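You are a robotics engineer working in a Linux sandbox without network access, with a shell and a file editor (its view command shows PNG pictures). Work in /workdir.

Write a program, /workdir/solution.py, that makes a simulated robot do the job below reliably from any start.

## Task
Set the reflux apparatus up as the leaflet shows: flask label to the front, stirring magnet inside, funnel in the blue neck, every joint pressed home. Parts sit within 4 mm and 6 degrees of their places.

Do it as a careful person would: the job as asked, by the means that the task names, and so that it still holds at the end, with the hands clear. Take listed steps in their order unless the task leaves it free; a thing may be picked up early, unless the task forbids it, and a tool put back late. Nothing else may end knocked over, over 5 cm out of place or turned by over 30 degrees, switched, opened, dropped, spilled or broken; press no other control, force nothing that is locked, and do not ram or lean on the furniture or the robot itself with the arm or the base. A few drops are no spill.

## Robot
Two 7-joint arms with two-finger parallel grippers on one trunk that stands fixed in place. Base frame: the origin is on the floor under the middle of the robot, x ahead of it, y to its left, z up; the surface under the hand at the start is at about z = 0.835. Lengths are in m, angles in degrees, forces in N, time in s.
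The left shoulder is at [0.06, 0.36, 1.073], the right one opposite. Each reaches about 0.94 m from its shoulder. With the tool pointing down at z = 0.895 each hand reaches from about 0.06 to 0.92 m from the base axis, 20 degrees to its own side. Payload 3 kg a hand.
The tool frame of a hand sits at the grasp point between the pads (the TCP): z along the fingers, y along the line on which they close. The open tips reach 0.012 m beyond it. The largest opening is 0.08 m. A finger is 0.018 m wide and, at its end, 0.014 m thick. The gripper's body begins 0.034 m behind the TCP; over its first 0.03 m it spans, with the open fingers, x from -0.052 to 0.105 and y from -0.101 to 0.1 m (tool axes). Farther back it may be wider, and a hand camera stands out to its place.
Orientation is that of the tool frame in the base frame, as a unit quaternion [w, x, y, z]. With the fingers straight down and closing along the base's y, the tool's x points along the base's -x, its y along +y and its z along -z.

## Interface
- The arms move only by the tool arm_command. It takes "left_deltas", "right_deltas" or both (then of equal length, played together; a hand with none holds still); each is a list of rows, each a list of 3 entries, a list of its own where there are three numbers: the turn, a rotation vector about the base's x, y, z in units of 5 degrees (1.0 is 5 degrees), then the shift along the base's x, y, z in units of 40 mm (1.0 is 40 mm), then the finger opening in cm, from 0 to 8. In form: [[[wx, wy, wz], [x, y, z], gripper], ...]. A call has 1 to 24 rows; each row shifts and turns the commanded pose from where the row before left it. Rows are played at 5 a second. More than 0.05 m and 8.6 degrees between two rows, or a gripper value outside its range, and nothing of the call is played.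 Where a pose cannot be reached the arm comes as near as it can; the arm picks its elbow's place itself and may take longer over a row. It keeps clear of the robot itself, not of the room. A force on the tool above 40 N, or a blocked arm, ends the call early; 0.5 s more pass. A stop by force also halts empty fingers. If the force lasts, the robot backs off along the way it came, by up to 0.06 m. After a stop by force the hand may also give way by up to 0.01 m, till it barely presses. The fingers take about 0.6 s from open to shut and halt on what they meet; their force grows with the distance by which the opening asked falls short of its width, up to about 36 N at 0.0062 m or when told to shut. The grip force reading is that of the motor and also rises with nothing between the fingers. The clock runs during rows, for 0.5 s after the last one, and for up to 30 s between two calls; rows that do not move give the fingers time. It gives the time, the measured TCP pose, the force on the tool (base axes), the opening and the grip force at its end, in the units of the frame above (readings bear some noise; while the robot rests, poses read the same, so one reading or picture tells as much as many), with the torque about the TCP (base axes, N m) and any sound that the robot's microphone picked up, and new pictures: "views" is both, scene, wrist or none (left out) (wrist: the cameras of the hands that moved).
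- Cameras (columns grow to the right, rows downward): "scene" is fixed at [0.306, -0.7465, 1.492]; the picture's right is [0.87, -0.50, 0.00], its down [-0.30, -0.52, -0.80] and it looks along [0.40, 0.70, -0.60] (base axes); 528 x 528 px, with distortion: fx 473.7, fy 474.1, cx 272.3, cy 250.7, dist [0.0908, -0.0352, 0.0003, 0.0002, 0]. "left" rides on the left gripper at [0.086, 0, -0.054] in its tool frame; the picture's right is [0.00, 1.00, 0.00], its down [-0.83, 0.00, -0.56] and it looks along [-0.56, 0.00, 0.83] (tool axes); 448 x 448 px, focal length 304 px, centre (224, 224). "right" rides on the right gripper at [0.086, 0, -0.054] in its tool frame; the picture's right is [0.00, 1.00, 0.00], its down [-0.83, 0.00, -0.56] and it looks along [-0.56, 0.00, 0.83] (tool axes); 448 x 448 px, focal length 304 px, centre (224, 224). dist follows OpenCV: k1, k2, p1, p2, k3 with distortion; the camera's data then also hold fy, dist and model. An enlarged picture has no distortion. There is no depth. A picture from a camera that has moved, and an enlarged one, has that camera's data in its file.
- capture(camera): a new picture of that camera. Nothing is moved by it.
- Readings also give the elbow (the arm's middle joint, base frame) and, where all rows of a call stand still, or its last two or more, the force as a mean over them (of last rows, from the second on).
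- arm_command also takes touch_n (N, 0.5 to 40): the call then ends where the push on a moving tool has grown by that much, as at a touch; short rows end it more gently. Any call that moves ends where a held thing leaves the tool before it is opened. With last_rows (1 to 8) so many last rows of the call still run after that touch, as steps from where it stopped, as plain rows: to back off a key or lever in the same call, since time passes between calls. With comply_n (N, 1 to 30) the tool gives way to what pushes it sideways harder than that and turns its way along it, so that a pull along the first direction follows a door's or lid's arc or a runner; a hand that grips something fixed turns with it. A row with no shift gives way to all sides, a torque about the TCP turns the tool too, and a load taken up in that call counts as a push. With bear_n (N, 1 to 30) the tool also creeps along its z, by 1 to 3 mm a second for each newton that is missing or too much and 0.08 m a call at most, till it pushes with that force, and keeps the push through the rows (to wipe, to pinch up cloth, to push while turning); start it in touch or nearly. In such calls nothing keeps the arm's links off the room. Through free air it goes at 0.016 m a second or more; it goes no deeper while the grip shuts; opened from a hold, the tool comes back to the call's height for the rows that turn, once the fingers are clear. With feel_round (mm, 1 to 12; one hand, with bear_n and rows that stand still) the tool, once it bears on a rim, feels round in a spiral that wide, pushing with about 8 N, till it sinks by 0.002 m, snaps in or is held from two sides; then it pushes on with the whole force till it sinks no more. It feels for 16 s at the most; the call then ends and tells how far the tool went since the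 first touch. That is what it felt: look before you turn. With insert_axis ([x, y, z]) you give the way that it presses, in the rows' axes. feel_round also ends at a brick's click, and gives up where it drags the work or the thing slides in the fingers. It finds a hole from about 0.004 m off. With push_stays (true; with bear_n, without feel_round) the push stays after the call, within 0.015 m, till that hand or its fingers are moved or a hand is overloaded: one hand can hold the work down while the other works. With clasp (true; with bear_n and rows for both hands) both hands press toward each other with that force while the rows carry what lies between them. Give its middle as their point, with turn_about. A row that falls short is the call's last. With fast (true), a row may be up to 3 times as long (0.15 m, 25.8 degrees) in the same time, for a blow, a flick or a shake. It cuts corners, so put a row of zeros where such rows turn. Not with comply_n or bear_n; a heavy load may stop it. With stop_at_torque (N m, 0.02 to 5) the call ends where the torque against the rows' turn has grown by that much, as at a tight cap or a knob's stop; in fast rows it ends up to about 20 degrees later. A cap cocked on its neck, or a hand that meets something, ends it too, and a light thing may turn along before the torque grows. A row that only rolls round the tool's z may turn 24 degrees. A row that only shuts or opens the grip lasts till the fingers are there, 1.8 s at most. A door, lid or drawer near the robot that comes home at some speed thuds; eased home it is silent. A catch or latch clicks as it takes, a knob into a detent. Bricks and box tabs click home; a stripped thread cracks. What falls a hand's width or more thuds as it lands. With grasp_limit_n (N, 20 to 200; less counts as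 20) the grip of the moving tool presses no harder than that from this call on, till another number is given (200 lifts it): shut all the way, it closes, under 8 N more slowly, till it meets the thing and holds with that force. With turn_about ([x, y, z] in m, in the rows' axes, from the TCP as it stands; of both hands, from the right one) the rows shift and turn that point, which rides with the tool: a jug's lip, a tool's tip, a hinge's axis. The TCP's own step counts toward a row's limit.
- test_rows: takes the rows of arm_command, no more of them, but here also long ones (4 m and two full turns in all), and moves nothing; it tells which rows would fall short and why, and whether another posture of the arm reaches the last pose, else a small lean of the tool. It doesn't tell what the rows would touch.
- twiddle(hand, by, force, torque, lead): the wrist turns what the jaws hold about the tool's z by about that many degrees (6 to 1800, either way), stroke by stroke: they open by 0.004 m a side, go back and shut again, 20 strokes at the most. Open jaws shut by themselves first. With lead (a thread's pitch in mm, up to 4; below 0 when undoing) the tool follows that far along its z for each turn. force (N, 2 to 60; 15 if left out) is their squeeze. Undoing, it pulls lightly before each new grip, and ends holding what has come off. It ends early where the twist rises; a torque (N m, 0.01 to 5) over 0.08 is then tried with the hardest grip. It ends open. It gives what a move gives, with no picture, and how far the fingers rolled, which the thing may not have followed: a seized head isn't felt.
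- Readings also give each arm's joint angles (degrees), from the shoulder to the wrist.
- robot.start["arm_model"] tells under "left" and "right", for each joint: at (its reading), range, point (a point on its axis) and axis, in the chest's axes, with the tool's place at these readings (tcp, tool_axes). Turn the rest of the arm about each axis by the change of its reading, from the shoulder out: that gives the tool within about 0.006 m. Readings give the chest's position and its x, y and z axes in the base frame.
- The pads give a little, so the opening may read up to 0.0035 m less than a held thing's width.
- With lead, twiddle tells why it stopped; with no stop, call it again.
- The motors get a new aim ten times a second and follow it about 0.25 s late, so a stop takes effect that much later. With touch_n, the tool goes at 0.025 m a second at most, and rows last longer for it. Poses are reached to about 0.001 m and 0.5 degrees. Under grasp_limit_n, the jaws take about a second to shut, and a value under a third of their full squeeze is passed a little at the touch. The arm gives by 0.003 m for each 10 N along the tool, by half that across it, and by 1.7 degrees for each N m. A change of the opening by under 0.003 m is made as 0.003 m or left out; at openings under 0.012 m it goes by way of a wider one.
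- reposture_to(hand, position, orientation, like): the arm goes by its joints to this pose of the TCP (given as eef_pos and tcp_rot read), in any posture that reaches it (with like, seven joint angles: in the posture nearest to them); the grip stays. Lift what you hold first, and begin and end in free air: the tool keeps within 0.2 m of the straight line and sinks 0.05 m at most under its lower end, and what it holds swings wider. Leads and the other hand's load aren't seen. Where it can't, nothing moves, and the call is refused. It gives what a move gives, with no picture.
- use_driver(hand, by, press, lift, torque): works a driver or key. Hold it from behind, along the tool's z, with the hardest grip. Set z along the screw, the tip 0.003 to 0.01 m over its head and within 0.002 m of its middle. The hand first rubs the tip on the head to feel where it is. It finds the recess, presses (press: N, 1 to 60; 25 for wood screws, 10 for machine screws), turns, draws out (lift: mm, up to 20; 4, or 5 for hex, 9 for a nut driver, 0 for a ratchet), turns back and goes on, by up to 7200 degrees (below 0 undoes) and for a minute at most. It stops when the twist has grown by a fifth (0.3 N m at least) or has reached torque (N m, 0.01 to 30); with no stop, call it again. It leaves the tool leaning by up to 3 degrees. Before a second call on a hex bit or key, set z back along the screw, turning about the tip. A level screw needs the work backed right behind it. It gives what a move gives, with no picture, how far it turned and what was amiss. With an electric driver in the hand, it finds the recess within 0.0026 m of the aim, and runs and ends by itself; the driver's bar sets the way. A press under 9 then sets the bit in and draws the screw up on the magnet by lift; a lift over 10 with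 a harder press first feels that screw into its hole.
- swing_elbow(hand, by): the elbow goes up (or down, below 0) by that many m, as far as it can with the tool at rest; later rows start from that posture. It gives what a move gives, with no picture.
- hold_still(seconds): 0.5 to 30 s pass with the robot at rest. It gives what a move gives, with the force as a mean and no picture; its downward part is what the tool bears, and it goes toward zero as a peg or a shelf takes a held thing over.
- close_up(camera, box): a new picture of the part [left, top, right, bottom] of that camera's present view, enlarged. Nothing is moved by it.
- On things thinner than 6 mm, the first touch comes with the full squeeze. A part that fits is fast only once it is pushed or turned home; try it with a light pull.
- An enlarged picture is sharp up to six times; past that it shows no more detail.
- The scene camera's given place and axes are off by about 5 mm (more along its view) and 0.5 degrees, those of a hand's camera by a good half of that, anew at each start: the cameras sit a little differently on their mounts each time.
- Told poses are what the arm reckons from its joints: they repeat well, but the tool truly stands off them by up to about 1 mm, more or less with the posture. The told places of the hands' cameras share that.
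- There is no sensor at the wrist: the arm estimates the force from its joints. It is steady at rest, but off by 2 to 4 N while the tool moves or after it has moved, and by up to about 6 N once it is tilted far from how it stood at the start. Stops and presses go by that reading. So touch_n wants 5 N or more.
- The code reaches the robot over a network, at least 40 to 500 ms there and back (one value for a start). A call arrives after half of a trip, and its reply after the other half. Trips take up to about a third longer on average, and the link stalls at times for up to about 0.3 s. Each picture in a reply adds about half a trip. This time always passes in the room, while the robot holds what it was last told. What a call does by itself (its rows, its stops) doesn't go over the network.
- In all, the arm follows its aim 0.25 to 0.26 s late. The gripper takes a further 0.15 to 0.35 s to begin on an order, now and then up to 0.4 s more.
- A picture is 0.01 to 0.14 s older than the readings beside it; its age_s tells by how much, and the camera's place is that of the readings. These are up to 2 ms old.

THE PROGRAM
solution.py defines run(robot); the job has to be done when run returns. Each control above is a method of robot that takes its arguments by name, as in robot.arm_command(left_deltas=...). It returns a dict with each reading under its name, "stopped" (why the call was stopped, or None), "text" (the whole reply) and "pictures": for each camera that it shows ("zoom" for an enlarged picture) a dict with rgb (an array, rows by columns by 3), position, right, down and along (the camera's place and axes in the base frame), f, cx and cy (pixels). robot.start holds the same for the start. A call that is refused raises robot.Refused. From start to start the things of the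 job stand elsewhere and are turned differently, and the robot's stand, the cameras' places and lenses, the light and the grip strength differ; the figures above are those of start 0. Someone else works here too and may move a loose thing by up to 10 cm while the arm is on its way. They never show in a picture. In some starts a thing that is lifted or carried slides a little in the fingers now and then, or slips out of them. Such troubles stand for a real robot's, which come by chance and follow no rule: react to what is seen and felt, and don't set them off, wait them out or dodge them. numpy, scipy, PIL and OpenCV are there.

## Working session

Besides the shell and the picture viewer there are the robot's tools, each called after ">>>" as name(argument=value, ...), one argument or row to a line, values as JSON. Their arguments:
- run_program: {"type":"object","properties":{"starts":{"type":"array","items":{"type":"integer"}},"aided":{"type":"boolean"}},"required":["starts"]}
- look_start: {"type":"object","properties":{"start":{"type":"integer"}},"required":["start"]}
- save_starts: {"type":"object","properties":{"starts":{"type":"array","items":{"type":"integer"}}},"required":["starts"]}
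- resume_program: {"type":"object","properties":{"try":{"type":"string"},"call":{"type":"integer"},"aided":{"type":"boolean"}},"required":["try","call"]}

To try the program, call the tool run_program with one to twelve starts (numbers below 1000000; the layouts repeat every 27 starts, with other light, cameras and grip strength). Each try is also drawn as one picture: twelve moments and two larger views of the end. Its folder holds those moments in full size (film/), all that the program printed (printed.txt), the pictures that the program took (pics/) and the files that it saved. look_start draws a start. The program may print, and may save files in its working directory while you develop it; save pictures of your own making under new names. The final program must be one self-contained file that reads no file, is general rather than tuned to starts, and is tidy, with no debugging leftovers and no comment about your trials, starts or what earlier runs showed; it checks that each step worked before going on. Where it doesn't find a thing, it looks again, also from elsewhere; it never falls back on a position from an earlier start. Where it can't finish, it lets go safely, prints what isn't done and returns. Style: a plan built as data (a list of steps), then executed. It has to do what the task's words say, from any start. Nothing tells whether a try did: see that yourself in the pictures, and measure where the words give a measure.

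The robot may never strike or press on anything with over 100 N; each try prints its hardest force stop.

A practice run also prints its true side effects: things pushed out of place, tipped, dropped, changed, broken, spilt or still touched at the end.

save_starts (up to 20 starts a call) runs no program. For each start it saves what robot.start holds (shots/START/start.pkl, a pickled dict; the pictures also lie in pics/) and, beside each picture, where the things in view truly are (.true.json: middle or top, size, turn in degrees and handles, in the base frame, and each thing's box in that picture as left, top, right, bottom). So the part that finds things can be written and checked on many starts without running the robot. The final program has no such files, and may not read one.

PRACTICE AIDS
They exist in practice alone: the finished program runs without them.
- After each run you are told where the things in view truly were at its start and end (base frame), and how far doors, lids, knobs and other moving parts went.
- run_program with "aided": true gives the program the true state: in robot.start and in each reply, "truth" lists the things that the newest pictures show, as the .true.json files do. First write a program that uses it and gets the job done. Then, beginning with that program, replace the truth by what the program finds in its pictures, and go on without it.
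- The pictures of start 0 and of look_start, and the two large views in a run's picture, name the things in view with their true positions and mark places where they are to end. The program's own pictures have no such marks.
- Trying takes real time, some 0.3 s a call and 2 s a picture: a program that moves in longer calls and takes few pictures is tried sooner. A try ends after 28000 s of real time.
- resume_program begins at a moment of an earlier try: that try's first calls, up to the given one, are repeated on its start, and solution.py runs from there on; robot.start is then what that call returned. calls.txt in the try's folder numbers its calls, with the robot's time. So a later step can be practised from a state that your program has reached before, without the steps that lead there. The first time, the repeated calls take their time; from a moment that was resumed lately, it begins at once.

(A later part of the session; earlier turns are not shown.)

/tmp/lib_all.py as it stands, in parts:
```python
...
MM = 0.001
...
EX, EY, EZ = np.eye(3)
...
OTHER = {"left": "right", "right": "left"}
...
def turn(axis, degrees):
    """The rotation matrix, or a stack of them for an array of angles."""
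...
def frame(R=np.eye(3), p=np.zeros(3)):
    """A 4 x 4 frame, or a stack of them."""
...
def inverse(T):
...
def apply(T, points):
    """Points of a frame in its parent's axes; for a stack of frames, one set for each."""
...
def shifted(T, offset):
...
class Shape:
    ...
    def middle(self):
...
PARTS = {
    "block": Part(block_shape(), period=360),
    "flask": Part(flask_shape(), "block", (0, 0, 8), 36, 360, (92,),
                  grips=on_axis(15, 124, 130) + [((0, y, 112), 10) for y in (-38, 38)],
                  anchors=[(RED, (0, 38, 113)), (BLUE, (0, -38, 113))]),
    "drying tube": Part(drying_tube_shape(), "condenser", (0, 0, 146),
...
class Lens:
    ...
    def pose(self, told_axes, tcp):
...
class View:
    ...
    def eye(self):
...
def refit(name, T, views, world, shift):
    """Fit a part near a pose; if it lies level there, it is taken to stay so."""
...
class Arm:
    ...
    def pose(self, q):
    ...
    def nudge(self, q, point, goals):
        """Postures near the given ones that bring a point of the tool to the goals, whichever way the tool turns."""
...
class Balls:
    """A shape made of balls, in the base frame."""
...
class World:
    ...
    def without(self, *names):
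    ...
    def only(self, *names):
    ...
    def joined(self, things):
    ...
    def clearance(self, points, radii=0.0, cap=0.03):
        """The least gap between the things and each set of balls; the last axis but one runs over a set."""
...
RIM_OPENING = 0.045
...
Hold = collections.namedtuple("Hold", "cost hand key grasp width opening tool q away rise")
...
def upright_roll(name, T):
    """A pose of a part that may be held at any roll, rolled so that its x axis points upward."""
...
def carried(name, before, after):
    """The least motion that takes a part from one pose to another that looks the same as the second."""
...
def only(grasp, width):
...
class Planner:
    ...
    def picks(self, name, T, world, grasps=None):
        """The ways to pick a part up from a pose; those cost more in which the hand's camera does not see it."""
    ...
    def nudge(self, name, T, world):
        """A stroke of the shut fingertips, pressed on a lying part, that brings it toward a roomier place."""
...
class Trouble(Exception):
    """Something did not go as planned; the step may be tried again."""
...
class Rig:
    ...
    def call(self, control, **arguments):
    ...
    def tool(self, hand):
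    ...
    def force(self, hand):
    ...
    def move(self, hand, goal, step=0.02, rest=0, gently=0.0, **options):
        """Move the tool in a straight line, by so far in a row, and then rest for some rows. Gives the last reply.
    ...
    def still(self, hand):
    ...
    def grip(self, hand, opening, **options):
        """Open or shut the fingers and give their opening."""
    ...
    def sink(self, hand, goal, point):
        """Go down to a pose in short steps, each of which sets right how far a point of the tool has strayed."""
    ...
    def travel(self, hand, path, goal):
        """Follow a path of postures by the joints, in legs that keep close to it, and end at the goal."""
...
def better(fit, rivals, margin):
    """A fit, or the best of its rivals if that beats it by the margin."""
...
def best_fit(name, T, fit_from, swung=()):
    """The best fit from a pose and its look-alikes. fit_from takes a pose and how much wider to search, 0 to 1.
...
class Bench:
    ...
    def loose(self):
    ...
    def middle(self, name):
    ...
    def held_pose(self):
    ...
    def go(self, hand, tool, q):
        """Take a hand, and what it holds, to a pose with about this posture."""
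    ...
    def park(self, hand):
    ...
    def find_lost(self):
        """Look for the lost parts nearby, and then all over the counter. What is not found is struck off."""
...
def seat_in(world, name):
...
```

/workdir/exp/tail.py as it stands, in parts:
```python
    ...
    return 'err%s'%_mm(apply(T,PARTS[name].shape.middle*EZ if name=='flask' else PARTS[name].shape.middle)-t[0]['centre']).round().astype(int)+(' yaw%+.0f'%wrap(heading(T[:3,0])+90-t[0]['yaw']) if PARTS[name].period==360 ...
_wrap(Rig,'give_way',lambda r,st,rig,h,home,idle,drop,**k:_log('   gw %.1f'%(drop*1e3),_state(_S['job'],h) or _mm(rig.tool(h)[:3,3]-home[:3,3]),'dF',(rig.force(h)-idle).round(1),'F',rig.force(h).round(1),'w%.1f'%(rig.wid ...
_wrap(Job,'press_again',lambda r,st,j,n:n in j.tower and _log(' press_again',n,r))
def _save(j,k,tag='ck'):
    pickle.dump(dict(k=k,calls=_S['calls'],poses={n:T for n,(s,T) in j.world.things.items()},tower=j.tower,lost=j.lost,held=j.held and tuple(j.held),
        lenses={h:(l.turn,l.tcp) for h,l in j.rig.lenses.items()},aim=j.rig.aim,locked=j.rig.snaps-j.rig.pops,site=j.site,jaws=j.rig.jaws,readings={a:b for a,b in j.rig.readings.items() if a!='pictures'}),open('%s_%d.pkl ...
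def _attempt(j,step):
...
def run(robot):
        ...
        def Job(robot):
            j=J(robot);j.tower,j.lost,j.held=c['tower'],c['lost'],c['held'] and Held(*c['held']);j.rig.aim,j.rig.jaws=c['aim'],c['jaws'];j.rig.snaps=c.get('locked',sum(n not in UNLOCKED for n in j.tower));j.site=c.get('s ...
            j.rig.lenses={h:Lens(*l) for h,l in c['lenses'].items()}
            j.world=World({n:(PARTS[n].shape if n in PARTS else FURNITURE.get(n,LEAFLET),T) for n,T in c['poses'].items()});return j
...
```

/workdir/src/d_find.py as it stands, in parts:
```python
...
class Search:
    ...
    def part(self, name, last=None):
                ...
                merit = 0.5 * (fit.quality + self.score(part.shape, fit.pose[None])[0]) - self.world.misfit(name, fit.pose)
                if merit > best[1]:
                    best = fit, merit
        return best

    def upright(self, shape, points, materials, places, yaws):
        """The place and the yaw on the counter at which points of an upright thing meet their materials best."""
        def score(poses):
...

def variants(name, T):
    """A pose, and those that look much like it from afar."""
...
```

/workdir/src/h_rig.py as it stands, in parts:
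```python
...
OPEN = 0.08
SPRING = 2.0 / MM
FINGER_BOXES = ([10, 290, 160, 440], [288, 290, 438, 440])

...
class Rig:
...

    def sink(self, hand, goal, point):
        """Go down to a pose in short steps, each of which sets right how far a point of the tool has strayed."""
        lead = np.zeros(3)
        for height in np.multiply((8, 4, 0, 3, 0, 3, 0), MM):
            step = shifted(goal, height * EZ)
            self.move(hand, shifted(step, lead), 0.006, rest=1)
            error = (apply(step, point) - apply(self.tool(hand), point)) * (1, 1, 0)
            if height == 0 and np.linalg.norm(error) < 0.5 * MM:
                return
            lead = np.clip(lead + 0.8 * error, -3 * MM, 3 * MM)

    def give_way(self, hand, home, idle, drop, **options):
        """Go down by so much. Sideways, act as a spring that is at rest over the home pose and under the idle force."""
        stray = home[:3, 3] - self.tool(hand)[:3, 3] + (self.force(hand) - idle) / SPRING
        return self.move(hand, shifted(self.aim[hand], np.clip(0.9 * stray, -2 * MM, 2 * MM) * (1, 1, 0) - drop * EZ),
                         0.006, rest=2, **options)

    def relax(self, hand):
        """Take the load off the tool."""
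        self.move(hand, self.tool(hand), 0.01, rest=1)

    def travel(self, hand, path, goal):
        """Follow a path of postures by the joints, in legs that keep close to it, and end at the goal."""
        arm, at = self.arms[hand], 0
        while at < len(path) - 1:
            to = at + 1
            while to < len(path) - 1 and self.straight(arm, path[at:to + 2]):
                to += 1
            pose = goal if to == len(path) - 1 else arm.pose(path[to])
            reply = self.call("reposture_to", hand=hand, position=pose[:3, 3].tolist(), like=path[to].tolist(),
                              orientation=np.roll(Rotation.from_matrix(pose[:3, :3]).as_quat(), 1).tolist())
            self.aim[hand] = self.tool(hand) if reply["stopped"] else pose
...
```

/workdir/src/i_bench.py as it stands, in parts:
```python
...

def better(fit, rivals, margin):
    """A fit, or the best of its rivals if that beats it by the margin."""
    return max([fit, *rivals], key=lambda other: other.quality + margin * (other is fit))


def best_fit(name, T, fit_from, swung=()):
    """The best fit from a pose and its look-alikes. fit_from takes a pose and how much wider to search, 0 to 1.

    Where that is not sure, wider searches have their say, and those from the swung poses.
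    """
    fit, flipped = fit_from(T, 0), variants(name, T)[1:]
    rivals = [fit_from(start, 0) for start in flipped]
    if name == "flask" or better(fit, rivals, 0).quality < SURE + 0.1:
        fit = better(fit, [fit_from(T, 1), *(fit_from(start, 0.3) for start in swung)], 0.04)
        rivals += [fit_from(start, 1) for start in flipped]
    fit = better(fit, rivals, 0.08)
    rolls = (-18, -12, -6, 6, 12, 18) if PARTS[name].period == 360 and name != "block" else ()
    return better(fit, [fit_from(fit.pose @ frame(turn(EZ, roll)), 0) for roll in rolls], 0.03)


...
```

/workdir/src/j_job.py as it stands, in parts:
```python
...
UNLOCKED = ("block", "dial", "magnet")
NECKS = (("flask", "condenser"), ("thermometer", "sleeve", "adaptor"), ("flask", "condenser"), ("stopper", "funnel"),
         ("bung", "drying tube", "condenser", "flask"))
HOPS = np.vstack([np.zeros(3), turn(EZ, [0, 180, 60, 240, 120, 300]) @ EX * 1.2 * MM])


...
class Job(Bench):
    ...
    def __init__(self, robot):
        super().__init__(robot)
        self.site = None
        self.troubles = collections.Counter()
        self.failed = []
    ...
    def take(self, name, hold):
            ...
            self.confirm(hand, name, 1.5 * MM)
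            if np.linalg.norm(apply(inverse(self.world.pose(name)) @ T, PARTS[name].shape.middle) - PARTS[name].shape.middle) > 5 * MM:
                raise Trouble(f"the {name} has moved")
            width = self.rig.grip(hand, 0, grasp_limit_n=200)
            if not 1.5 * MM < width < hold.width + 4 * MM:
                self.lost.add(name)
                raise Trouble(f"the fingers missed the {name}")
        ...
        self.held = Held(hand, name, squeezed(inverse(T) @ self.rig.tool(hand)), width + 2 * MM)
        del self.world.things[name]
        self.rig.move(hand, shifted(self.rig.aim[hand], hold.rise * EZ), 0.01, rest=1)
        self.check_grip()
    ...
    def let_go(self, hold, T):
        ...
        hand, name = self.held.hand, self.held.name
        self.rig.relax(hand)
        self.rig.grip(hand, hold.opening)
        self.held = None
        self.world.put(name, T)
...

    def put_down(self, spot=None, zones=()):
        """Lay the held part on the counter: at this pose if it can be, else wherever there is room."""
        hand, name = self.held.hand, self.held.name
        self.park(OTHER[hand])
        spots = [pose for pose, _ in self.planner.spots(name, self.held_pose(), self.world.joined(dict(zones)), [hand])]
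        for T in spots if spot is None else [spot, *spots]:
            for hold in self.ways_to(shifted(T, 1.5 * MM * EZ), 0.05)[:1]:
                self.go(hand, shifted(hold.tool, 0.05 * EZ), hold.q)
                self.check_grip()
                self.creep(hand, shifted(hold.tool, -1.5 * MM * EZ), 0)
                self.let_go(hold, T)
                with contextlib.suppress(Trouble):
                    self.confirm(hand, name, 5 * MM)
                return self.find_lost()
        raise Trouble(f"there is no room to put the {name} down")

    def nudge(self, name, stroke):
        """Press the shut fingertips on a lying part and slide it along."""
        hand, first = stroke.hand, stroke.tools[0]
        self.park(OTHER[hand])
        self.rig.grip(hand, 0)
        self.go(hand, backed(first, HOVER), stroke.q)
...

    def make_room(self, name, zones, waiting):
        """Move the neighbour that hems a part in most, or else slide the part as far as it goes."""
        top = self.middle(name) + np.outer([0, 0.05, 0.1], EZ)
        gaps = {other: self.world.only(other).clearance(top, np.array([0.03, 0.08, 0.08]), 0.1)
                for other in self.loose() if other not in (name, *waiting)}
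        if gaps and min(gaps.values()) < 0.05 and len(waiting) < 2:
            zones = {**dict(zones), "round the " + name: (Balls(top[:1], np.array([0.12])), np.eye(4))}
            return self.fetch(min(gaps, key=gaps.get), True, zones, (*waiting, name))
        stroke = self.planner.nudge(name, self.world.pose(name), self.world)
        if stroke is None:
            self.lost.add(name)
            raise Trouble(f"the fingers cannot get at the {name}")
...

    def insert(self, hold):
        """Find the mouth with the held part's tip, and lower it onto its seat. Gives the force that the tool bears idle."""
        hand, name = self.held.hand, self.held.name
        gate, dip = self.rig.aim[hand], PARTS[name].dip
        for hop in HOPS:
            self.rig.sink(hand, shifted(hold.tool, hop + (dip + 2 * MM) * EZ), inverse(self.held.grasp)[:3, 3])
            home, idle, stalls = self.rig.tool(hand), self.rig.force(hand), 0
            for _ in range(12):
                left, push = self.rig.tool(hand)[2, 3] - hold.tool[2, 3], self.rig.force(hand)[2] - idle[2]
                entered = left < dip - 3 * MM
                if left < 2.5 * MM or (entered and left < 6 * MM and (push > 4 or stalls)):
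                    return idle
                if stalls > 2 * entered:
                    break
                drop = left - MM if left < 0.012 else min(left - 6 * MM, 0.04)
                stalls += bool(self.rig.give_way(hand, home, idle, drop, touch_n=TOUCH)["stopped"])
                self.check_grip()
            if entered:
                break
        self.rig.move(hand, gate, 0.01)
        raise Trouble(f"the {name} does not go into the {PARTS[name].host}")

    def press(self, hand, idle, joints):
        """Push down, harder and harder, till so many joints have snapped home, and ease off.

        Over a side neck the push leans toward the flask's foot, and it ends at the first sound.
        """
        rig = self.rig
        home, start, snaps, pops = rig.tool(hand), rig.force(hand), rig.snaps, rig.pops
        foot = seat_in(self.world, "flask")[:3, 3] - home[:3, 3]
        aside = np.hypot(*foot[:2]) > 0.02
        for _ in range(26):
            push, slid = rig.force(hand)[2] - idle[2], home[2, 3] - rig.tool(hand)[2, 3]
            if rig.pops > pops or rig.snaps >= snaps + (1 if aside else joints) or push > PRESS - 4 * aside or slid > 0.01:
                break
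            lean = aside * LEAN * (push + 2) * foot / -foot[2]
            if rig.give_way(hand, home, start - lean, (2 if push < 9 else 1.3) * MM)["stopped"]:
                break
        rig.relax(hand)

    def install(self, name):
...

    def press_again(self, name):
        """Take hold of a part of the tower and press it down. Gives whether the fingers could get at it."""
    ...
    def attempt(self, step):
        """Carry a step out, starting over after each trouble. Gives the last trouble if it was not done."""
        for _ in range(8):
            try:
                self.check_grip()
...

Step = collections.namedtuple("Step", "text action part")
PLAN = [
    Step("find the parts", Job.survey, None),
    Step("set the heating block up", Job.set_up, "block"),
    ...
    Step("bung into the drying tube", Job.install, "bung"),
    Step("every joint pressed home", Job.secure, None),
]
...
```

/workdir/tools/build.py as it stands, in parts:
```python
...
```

```bash
cd /workdir && cp -r src src_bak_0500
python3 - <<'EOF'
exec(open('/workdir/tools/ed.py').read())
sub('h_rig','SPRING = 2.0 / MM\n','YIELD = 0.2 * MM\n')
between('h_rig','    def sink(self','    def travel(self','''    def sink(self, hand, goal, point):
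        """Go down to a pose in short steps, each of which sets right how far a point of the tool has strayed.

        Gives the force that the tool bears idle.
        """
        lead, forces = np.zeros(3), []
        for height in np.multiply((8, 4, 0, 3, 0, 3, 0), MM):
            step = shifted(goal, height * EZ)
            self.move(hand, shifted(step, lead), 0.006, rest=1)
            forces.append(self.force(hand))
            error = (apply(step, point) - apply(self.tool(hand), point)) * (1, 1, 0)
            if height == 0 and np.linalg.norm(error) < 0.5 * MM:
                break
            lead = np.clip(lead + 0.8 * error, -3 * MM, 3 * MM)
        return np.mean(forces, 0)

    def feel(self, hand):
        """Let a held part that bears on a rim feel round for the opening."""
        self.call("arm_command", **{hand + "_deltas": self.still(hand) * 3}, bear_n=7, feel_round=3, insert_axis=[0, 0, -1])
        self.aim[hand] = self.tool(hand)

    def give_way(self, hand, wanted, drop, **options):
        """Go down by so much, and a little sideways toward where the tool bears the wanted force."""
        aside = np.clip(YIELD * (self.force(hand) - wanted), -MM, MM) * (1, 1, 0)
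        return self.move(hand, shifted(self.aim[hand], aside - drop * EZ), 0.006, rest=2, **options)

    def relax(self, hand, pose):
        """Take the push off the tool: aim at a pose, but at the height where the tool is."""
        self.move(hand, shifted(pose, (self.tool(hand)[2, 3] - pose[2, 3]) * EZ), 0.004, rest=1)

''')
sub('j_job','''NECKS = (("flask", "condenser"), ("thermometer", "sleeve", "adaptor"), ("flask", "condenser"), ("stopper", "funnel"),
         ("bung", "drying tube", "condenser", "flask"))
HOPS = np.vstack([np.zeros(3), turn(EZ, [0, 180, 60, 240, 120, 300]) @ EX * 1.2 * MM])
''','''

def bearers(name):
    """The joints that bear a push on a part, from the flask's up to its own."""
    return [] if name in UNLOCKED else [*bearers(PARTS[name].host), name]
''')
sub('j_job','''        self.rig.relax(hand)
        self.rig.grip(hand, hold.opening)
        self.held = None''','''        self.rig.relax(hand, self.rig.aim[hand])
        self.rig.grip(hand, hold.opening)
        self.held = None''')
sub('j_job','''            self.rig.relax(hand)
            self.rig.grip(hand, RIM_OPENING)''','''            self.rig.relax(hand, self.rig.tool(hand))
            self.rig.grip(hand, RIM_OPENING)''')
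between('j_job','    def insert(self','    def press_again(','''    def insert(self, hold):
        """Find the mouth with the held part's tip, and lower it onto its seat. Gives the force that the tool bears idle."""
        rig, hand, name = self.rig, self.held.hand, self.held.name
        gate, dip, stalls = rig.aim[hand], PARTS[name].dip, 0
        idle = rig.sink(hand, shifted(hold.tool, (dip + 2 * MM) * EZ), inverse(self.held.grasp)[:3, 3])
        for _ in range(12):
            left, push = rig.tool(hand)[2, 3] - hold.tool[2, 3], rig.force(hand)[2] - idle[2]
            entered = left < dip - 3 * MM
            if left < 2.5 * MM or (entered and left < 6 * MM and (push > 4 or stalls)):
                return idle
            if stalls > 2:
                break
            if stalls and not entered:
                rig.feel(hand)
                stalls += 1
            else:
                drop = left - MM if left < 0.012 else min(left - 6 * MM, 0.04)
                stalls += bool(rig.give_way(hand, idle, drop, touch_n=TOUCH)["stopped"])
            self.check_grip()
        rig.move(hand, gate, 0.01)
        raise Trouble(f"the {name} does not go into the {PARTS[name].host}")

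    def press(self, hand, idle, joints):
        """Push down, harder and harder, till so many joints have snapped home, and ease off.

        Over a side neck the push leans toward the flask's foot, and it ends at the first sound.
        """
        rig = self.rig
        start, top, snaps, pops = rig.aim[hand], rig.tool(hand)[2, 3], rig.snaps, rig.pops
        foot = seat_in(self.world, "flask")[:3, 3] - start[:3, 3]
        aside = np.hypot(*foot[:2]) > 0.02
        for _ in range(26):
            push, slid = rig.force(hand)[2] - idle[2], top - rig.tool(hand)[2, 3]
            if rig.pops > pops or rig.snaps >= snaps + (1 if aside else joints) or push > PRESS - 4 * aside or slid > 0.01:
                break
            lean = aside * LEAN * (push + 4) * foot / foot[2]
            if rig.give_way(hand, idle + lean, (2 if push < 9 else 1.3) * MM)["stopped"]:
                break
        rig.relax(hand, start)

    def install(self, name):
        """Fetch a part and press it home in its host."""
        if not self.held:
            self.fetch(name)
        hand, hold = self.held.hand, self.line_up(name)
        gate, snaps, joints = self.rig.aim[hand], self.rig.snaps, self.open_joints() + 1
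        idle = self.insert(hold)
        if name not in UNLOCKED and self.rig.snaps == snaps:
            self.press(hand, idle, joints)
            if self.rig.snaps == snaps and self.troubles["snap", name] < 2:
                self.troubles["snap", name] += 1
                self.rig.move(hand, gate, 0.01)
                raise Trouble(f"the {name} does not snap home")
        self.let_go(hold, shifted(self.seat_for_held(), -0.14 * EZ * (name == "magnet")))
        self.tower.append(name)
        with contextlib.suppress(Trouble):
            self.secure(bearers(name))

    def secure(self, doubtful=None):
        """While a joint is open, press the doubtful ones again, from the flask's upward; all of them, if none are named."""
        todo = list(doubtful or [name for name in self.tower if name not in UNLOCKED])
        for _ in range(len(todo) + 6):
            if self.open_joints() <= 0:
                return
            if not todo:
                break
            name, pops = todo.pop(0), self.rig.pops
            if not self.press_again(name) and name == "flask":
                self.press_again("condenser")
            if self.rig.pops > pops:
                todo = bearers(name) + [other for other in todo if other not in bearers(name)]
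        raise Trouble("a joint has not been heard to snap home")

''')
sub('j_job','''                self.rig.grip(hand, 0, grasp_limit_n=200)
                self.press(hand, self.rig.force(hand), self.open_joints())
''','''                idle = self.rig.force(hand)
                self.rig.grip(hand, 0, grasp_limit_n=200)
                self.press(hand, idle, min(self.open_joints(), 1 + (name == "condenser")))
''')
# final correction at the part
sub('j_job','''            if np.linalg.norm(apply(inverse(self.world.pose(name)) @ T, PARTS[name].shape.middle) - PARTS[name].shape.middle) > 5 * MM:
                raise Trouble(f"the {name} has moved")
            width''','''            seen = self.world.pose(name)
            stray = apply(carried(name, T, seen), tool[:3, 3]) - tool[:3, 3]
            if np.linalg.norm(stray) > 5 * MM:
                raise Trouble(f"the {name} has moved")
            if np.linalg.norm(stray) > 2 * MM and abs(T[2, 2]) > 0.7:
                self.creep(hand, shifted(tool, stray * (1, 1, 0)), 0)
                T = shifted(T, stray * (1, 1, 0))
            width''')
sub('j_job','''        del self.world.things[name]
        self.rig.move(hand, shifted(self.rig.aim[hand], hold.rise''','''        self.source = hold._replace(tool=self.rig.tool(hand))
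        del self.world.things[name]
        self.rig.move(hand, shifted(self.rig.aim[hand], hold.rise''')
sub('j_job','''        self.site = None
        self.troubles''','''        self.site = self.source = None
        self.troubles''')
between('j_job','    def put_down(','    def nudge(','''    def put_down(self, spot=None, zones=()):
        """Lay the held part on the counter: at this pose if it can be, else where there is room, else where it came from."""
        hand, name = self.held.hand, self.held.name
        self.park(OTHER[hand])
        spots = [pose for pose, _ in self.planner.spots(name, self.held_pose(), self.world.joined(dict(zones)), [hand])]
        holds = (hold for T in (spots if spot is None else [spot, *spots])
                 for hold in self.ways_to(shifted(T, 1.5 * MM * EZ), 0.05)[:1])
        for hold in itertools.chain(itertools.islice(holds, 4), [self.source]):
            with contextlib.suppress(NoWay):
                self.go(hand, shifted(hold.tool, hold.rise * EZ), hold.q)
                break
        else:
            raise Trouble(f"there is no room to put the {name} down")
        self.check_grip()
        self.creep(hand, shifted(hold.tool, -1.5 * MM * EZ), 0)
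        self.let_go(hold, shifted(hold.tool, -1.5 * MM * EZ * (hold is not self.source)) @ inverse(self.held.grasp))
        with contextlib.suppress(Trouble):
            self.confirm(hand, name, 5 * MM)
        self.find_lost()

''')
between('j_job','    def make_room(','        stroke = self.planner.nudge(name, self.world.pose(name), self.world)','''    def make_room(self, name, zones, waiting):
        """Move the neighbour that hems a part in most, or else slide the part as far as it goes."""
        top = self.middle(name) + np.outer([0, 0.05, 0.1], EZ)
        costs = {other: self.world.only(other).clearance(top, np.array([0.03, 0.08, 0.08]), 0.1)
                 for other in self.loose() if other not in (name, *waiting)}
        costs = {other: gap + min([10] + [hold.cost for hold in self.planner.picks(
                     name, self.world.pose(name), self.world.without(other))]) for other, gap in costs.items() if gap < 0.05}
        if costs and len(waiting) < 2:
            zones = {**dict(zones), "round the " + name: (Balls(top[:1], np.array([0.12])), np.eye(4))}
            return self.fetch(min(costs, key=costs.get), True, zones, (*waiting, name))
''')
# rolls
sub('i_bench','''    rolls = (-18, -12, -6, 6, 12, 18) if PARTS[name].period == 360 and name != "block" else ()
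    return better(fit, [fit_from(fit.pose @ frame(turn(EZ, roll)), 0) for roll in rolls], 0.03)
''','''    return best_roll(name, fit, lambda start: fit_from(start, 0))
''')
between('i_bench','def better(','def best_fit(','')
sub('d_find','''def variants(name, T):''','''def better(fit, rivals, margin):
    """A fit, or the best of its rivals if that beats it by the margin."""
    return max([fit, *rivals], key=lambda other: other.quality + margin * (other is fit))


def best_roll(name, fit, fit_from):
    """A fit, or a better one that is turned about the part's axis; all round, if the fit is weak."""
    if PARTS[name].period == 360 and name != "block":
        for rolls in (range(30, 331, 15) if name != "flask" and fit.quality < 0.55 else (), (-18, -12, -6, 6, 12, 18)):
            fit = better(fit, [fit_from(fit.pose @ frame(turn(EZ, roll))) for roll in rolls], 0.03)
    return fit


def variants(name, T):''')
sub('d_find','''                if merit > best[1]:
                    best = fit, merit
        return best
''','''                if merit > best[1]:
                    best, witnesses = (fit, merit), views
        if best[1] > 0:
            return best_roll(name, best[0], lambda start: refit(name, start, witnesses, self.world, 1.5 * MM)), best[1]
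        return best
''')
sub('j_job','''Step = collections.namedtuple("Step", "text action part")''','''Step = collections.namedtuple("Step", "text action part tries", defaults=(None, 8))''')
sub('j_job','Job.survey, None)','Job.survey, tries=3)')
sub('j_job','Job.secure, None)','Job.secure, tries=2)')
sub('j_job','''        for _ in range(8):
            try:''','''        for _ in range(step.tries):
            try:''')
s=open('/workdir/exp/tail.py').read()
s=s.replace("""lambda r,st,rig,h,home,idle,drop,**k:_log('   gw %.1f'%(drop*1e3),_state(_S['job'],h) or _mm(rig.tool(h)[:3,3]-home[:3,3]),'dF',(rig.force(h)-idle).round(1),'F',rig.force(h).round(1),""","""lambda r,st,rig,h,idle,drop,**k:_log('   gw %.1f'%(drop*1e3),_state(_S['job'],h) or _mm(rig.tool(h)[:3,3]),'dF',(rig.force(h)-idle).round(1),'F',rig.force(h).round(1),'M',np.array(rig.readings[h+'_moment']),""")
s=s.replace("_wrap(Job,'press_again'","_wrap(Rig,'feel',lambda r,st,rig,h:_log('  felt',_state(_S['job'],h)))\n_wrap(Job,'press_again'")
s=s.replace("site=j.site,","site=j.site,source=j.source and tuple(j.source),").replace("j.site=c.get('site')\n","j.site=c.get('site');j.source=c.get('source') and Hold(*c['source'])\n")
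open('/workdir/exp/tail.py','w').write(s)
EOF
python3 tools/build.py && cat > /tmp/t.py <<'EOF'
exec(open('/workdir/tools/ck.py').read())
import time
for p in ('027_start9/ck_695.pkl','027_start11/ck_828.pkl'):
    j=job(p);name='stopper';T=upright_roll(name,j.world.pose(name));print(T[:3,2].round(2),j.middle(name).round(3))
    print([hd(h) for h in j.picks(name,T)[:3]]);ps=j.picks(name,T,True);print(len(ps),[hd(h) for h in ps[:4]])
EOF
OMP_NUM_THREADS=1 python3 -W ignore /tmp/t.py
```

```text
2748 lines
[ 0.47 -0.83  0.28] [ 0.66  -0.393  0.846]
[]
0 []
[ 0.94  0.34 -0.02] [ 0.676 -0.226  0.848]
[]
4 ['right tilt1 cost1.09 key(True, 52, 0) open21', 'right tilt1 cost1.09 key(True, 49, 0) open21', 'right tilt1 cost1.13 key(True, 51, 0) open21', 'right tilt1 cost1.13 key(True, 48, 0) open21']
```

```bash
cd /workdir && ls && wc -l src/* && ls runs | tail -20
```

```text
exp
pics
runs
shots
solution.py
src
src_bak_0300
src_bak_0500
start0
tools
   290 src/a_geom.py
   209 src/b_parts.py
   265 src/c_fit.py
   431 src/d_find.py
   122 src/e_arm.py
   101 src/f_world.py
   425 src/g_plan.py
   169 src/h_rig.py
   255 src/i_bench.py
   481 src/j_job.py
  2748 total
019_start11
019_start2
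019_start5
020_start11
021_start11
022_start11
023_start11
024_start11
025_start11
026_start0
027_start0
027_start11
027_start2
027_start9
028_start0
029_start0
030_start9
031_start9
032_start9
033_start11
```

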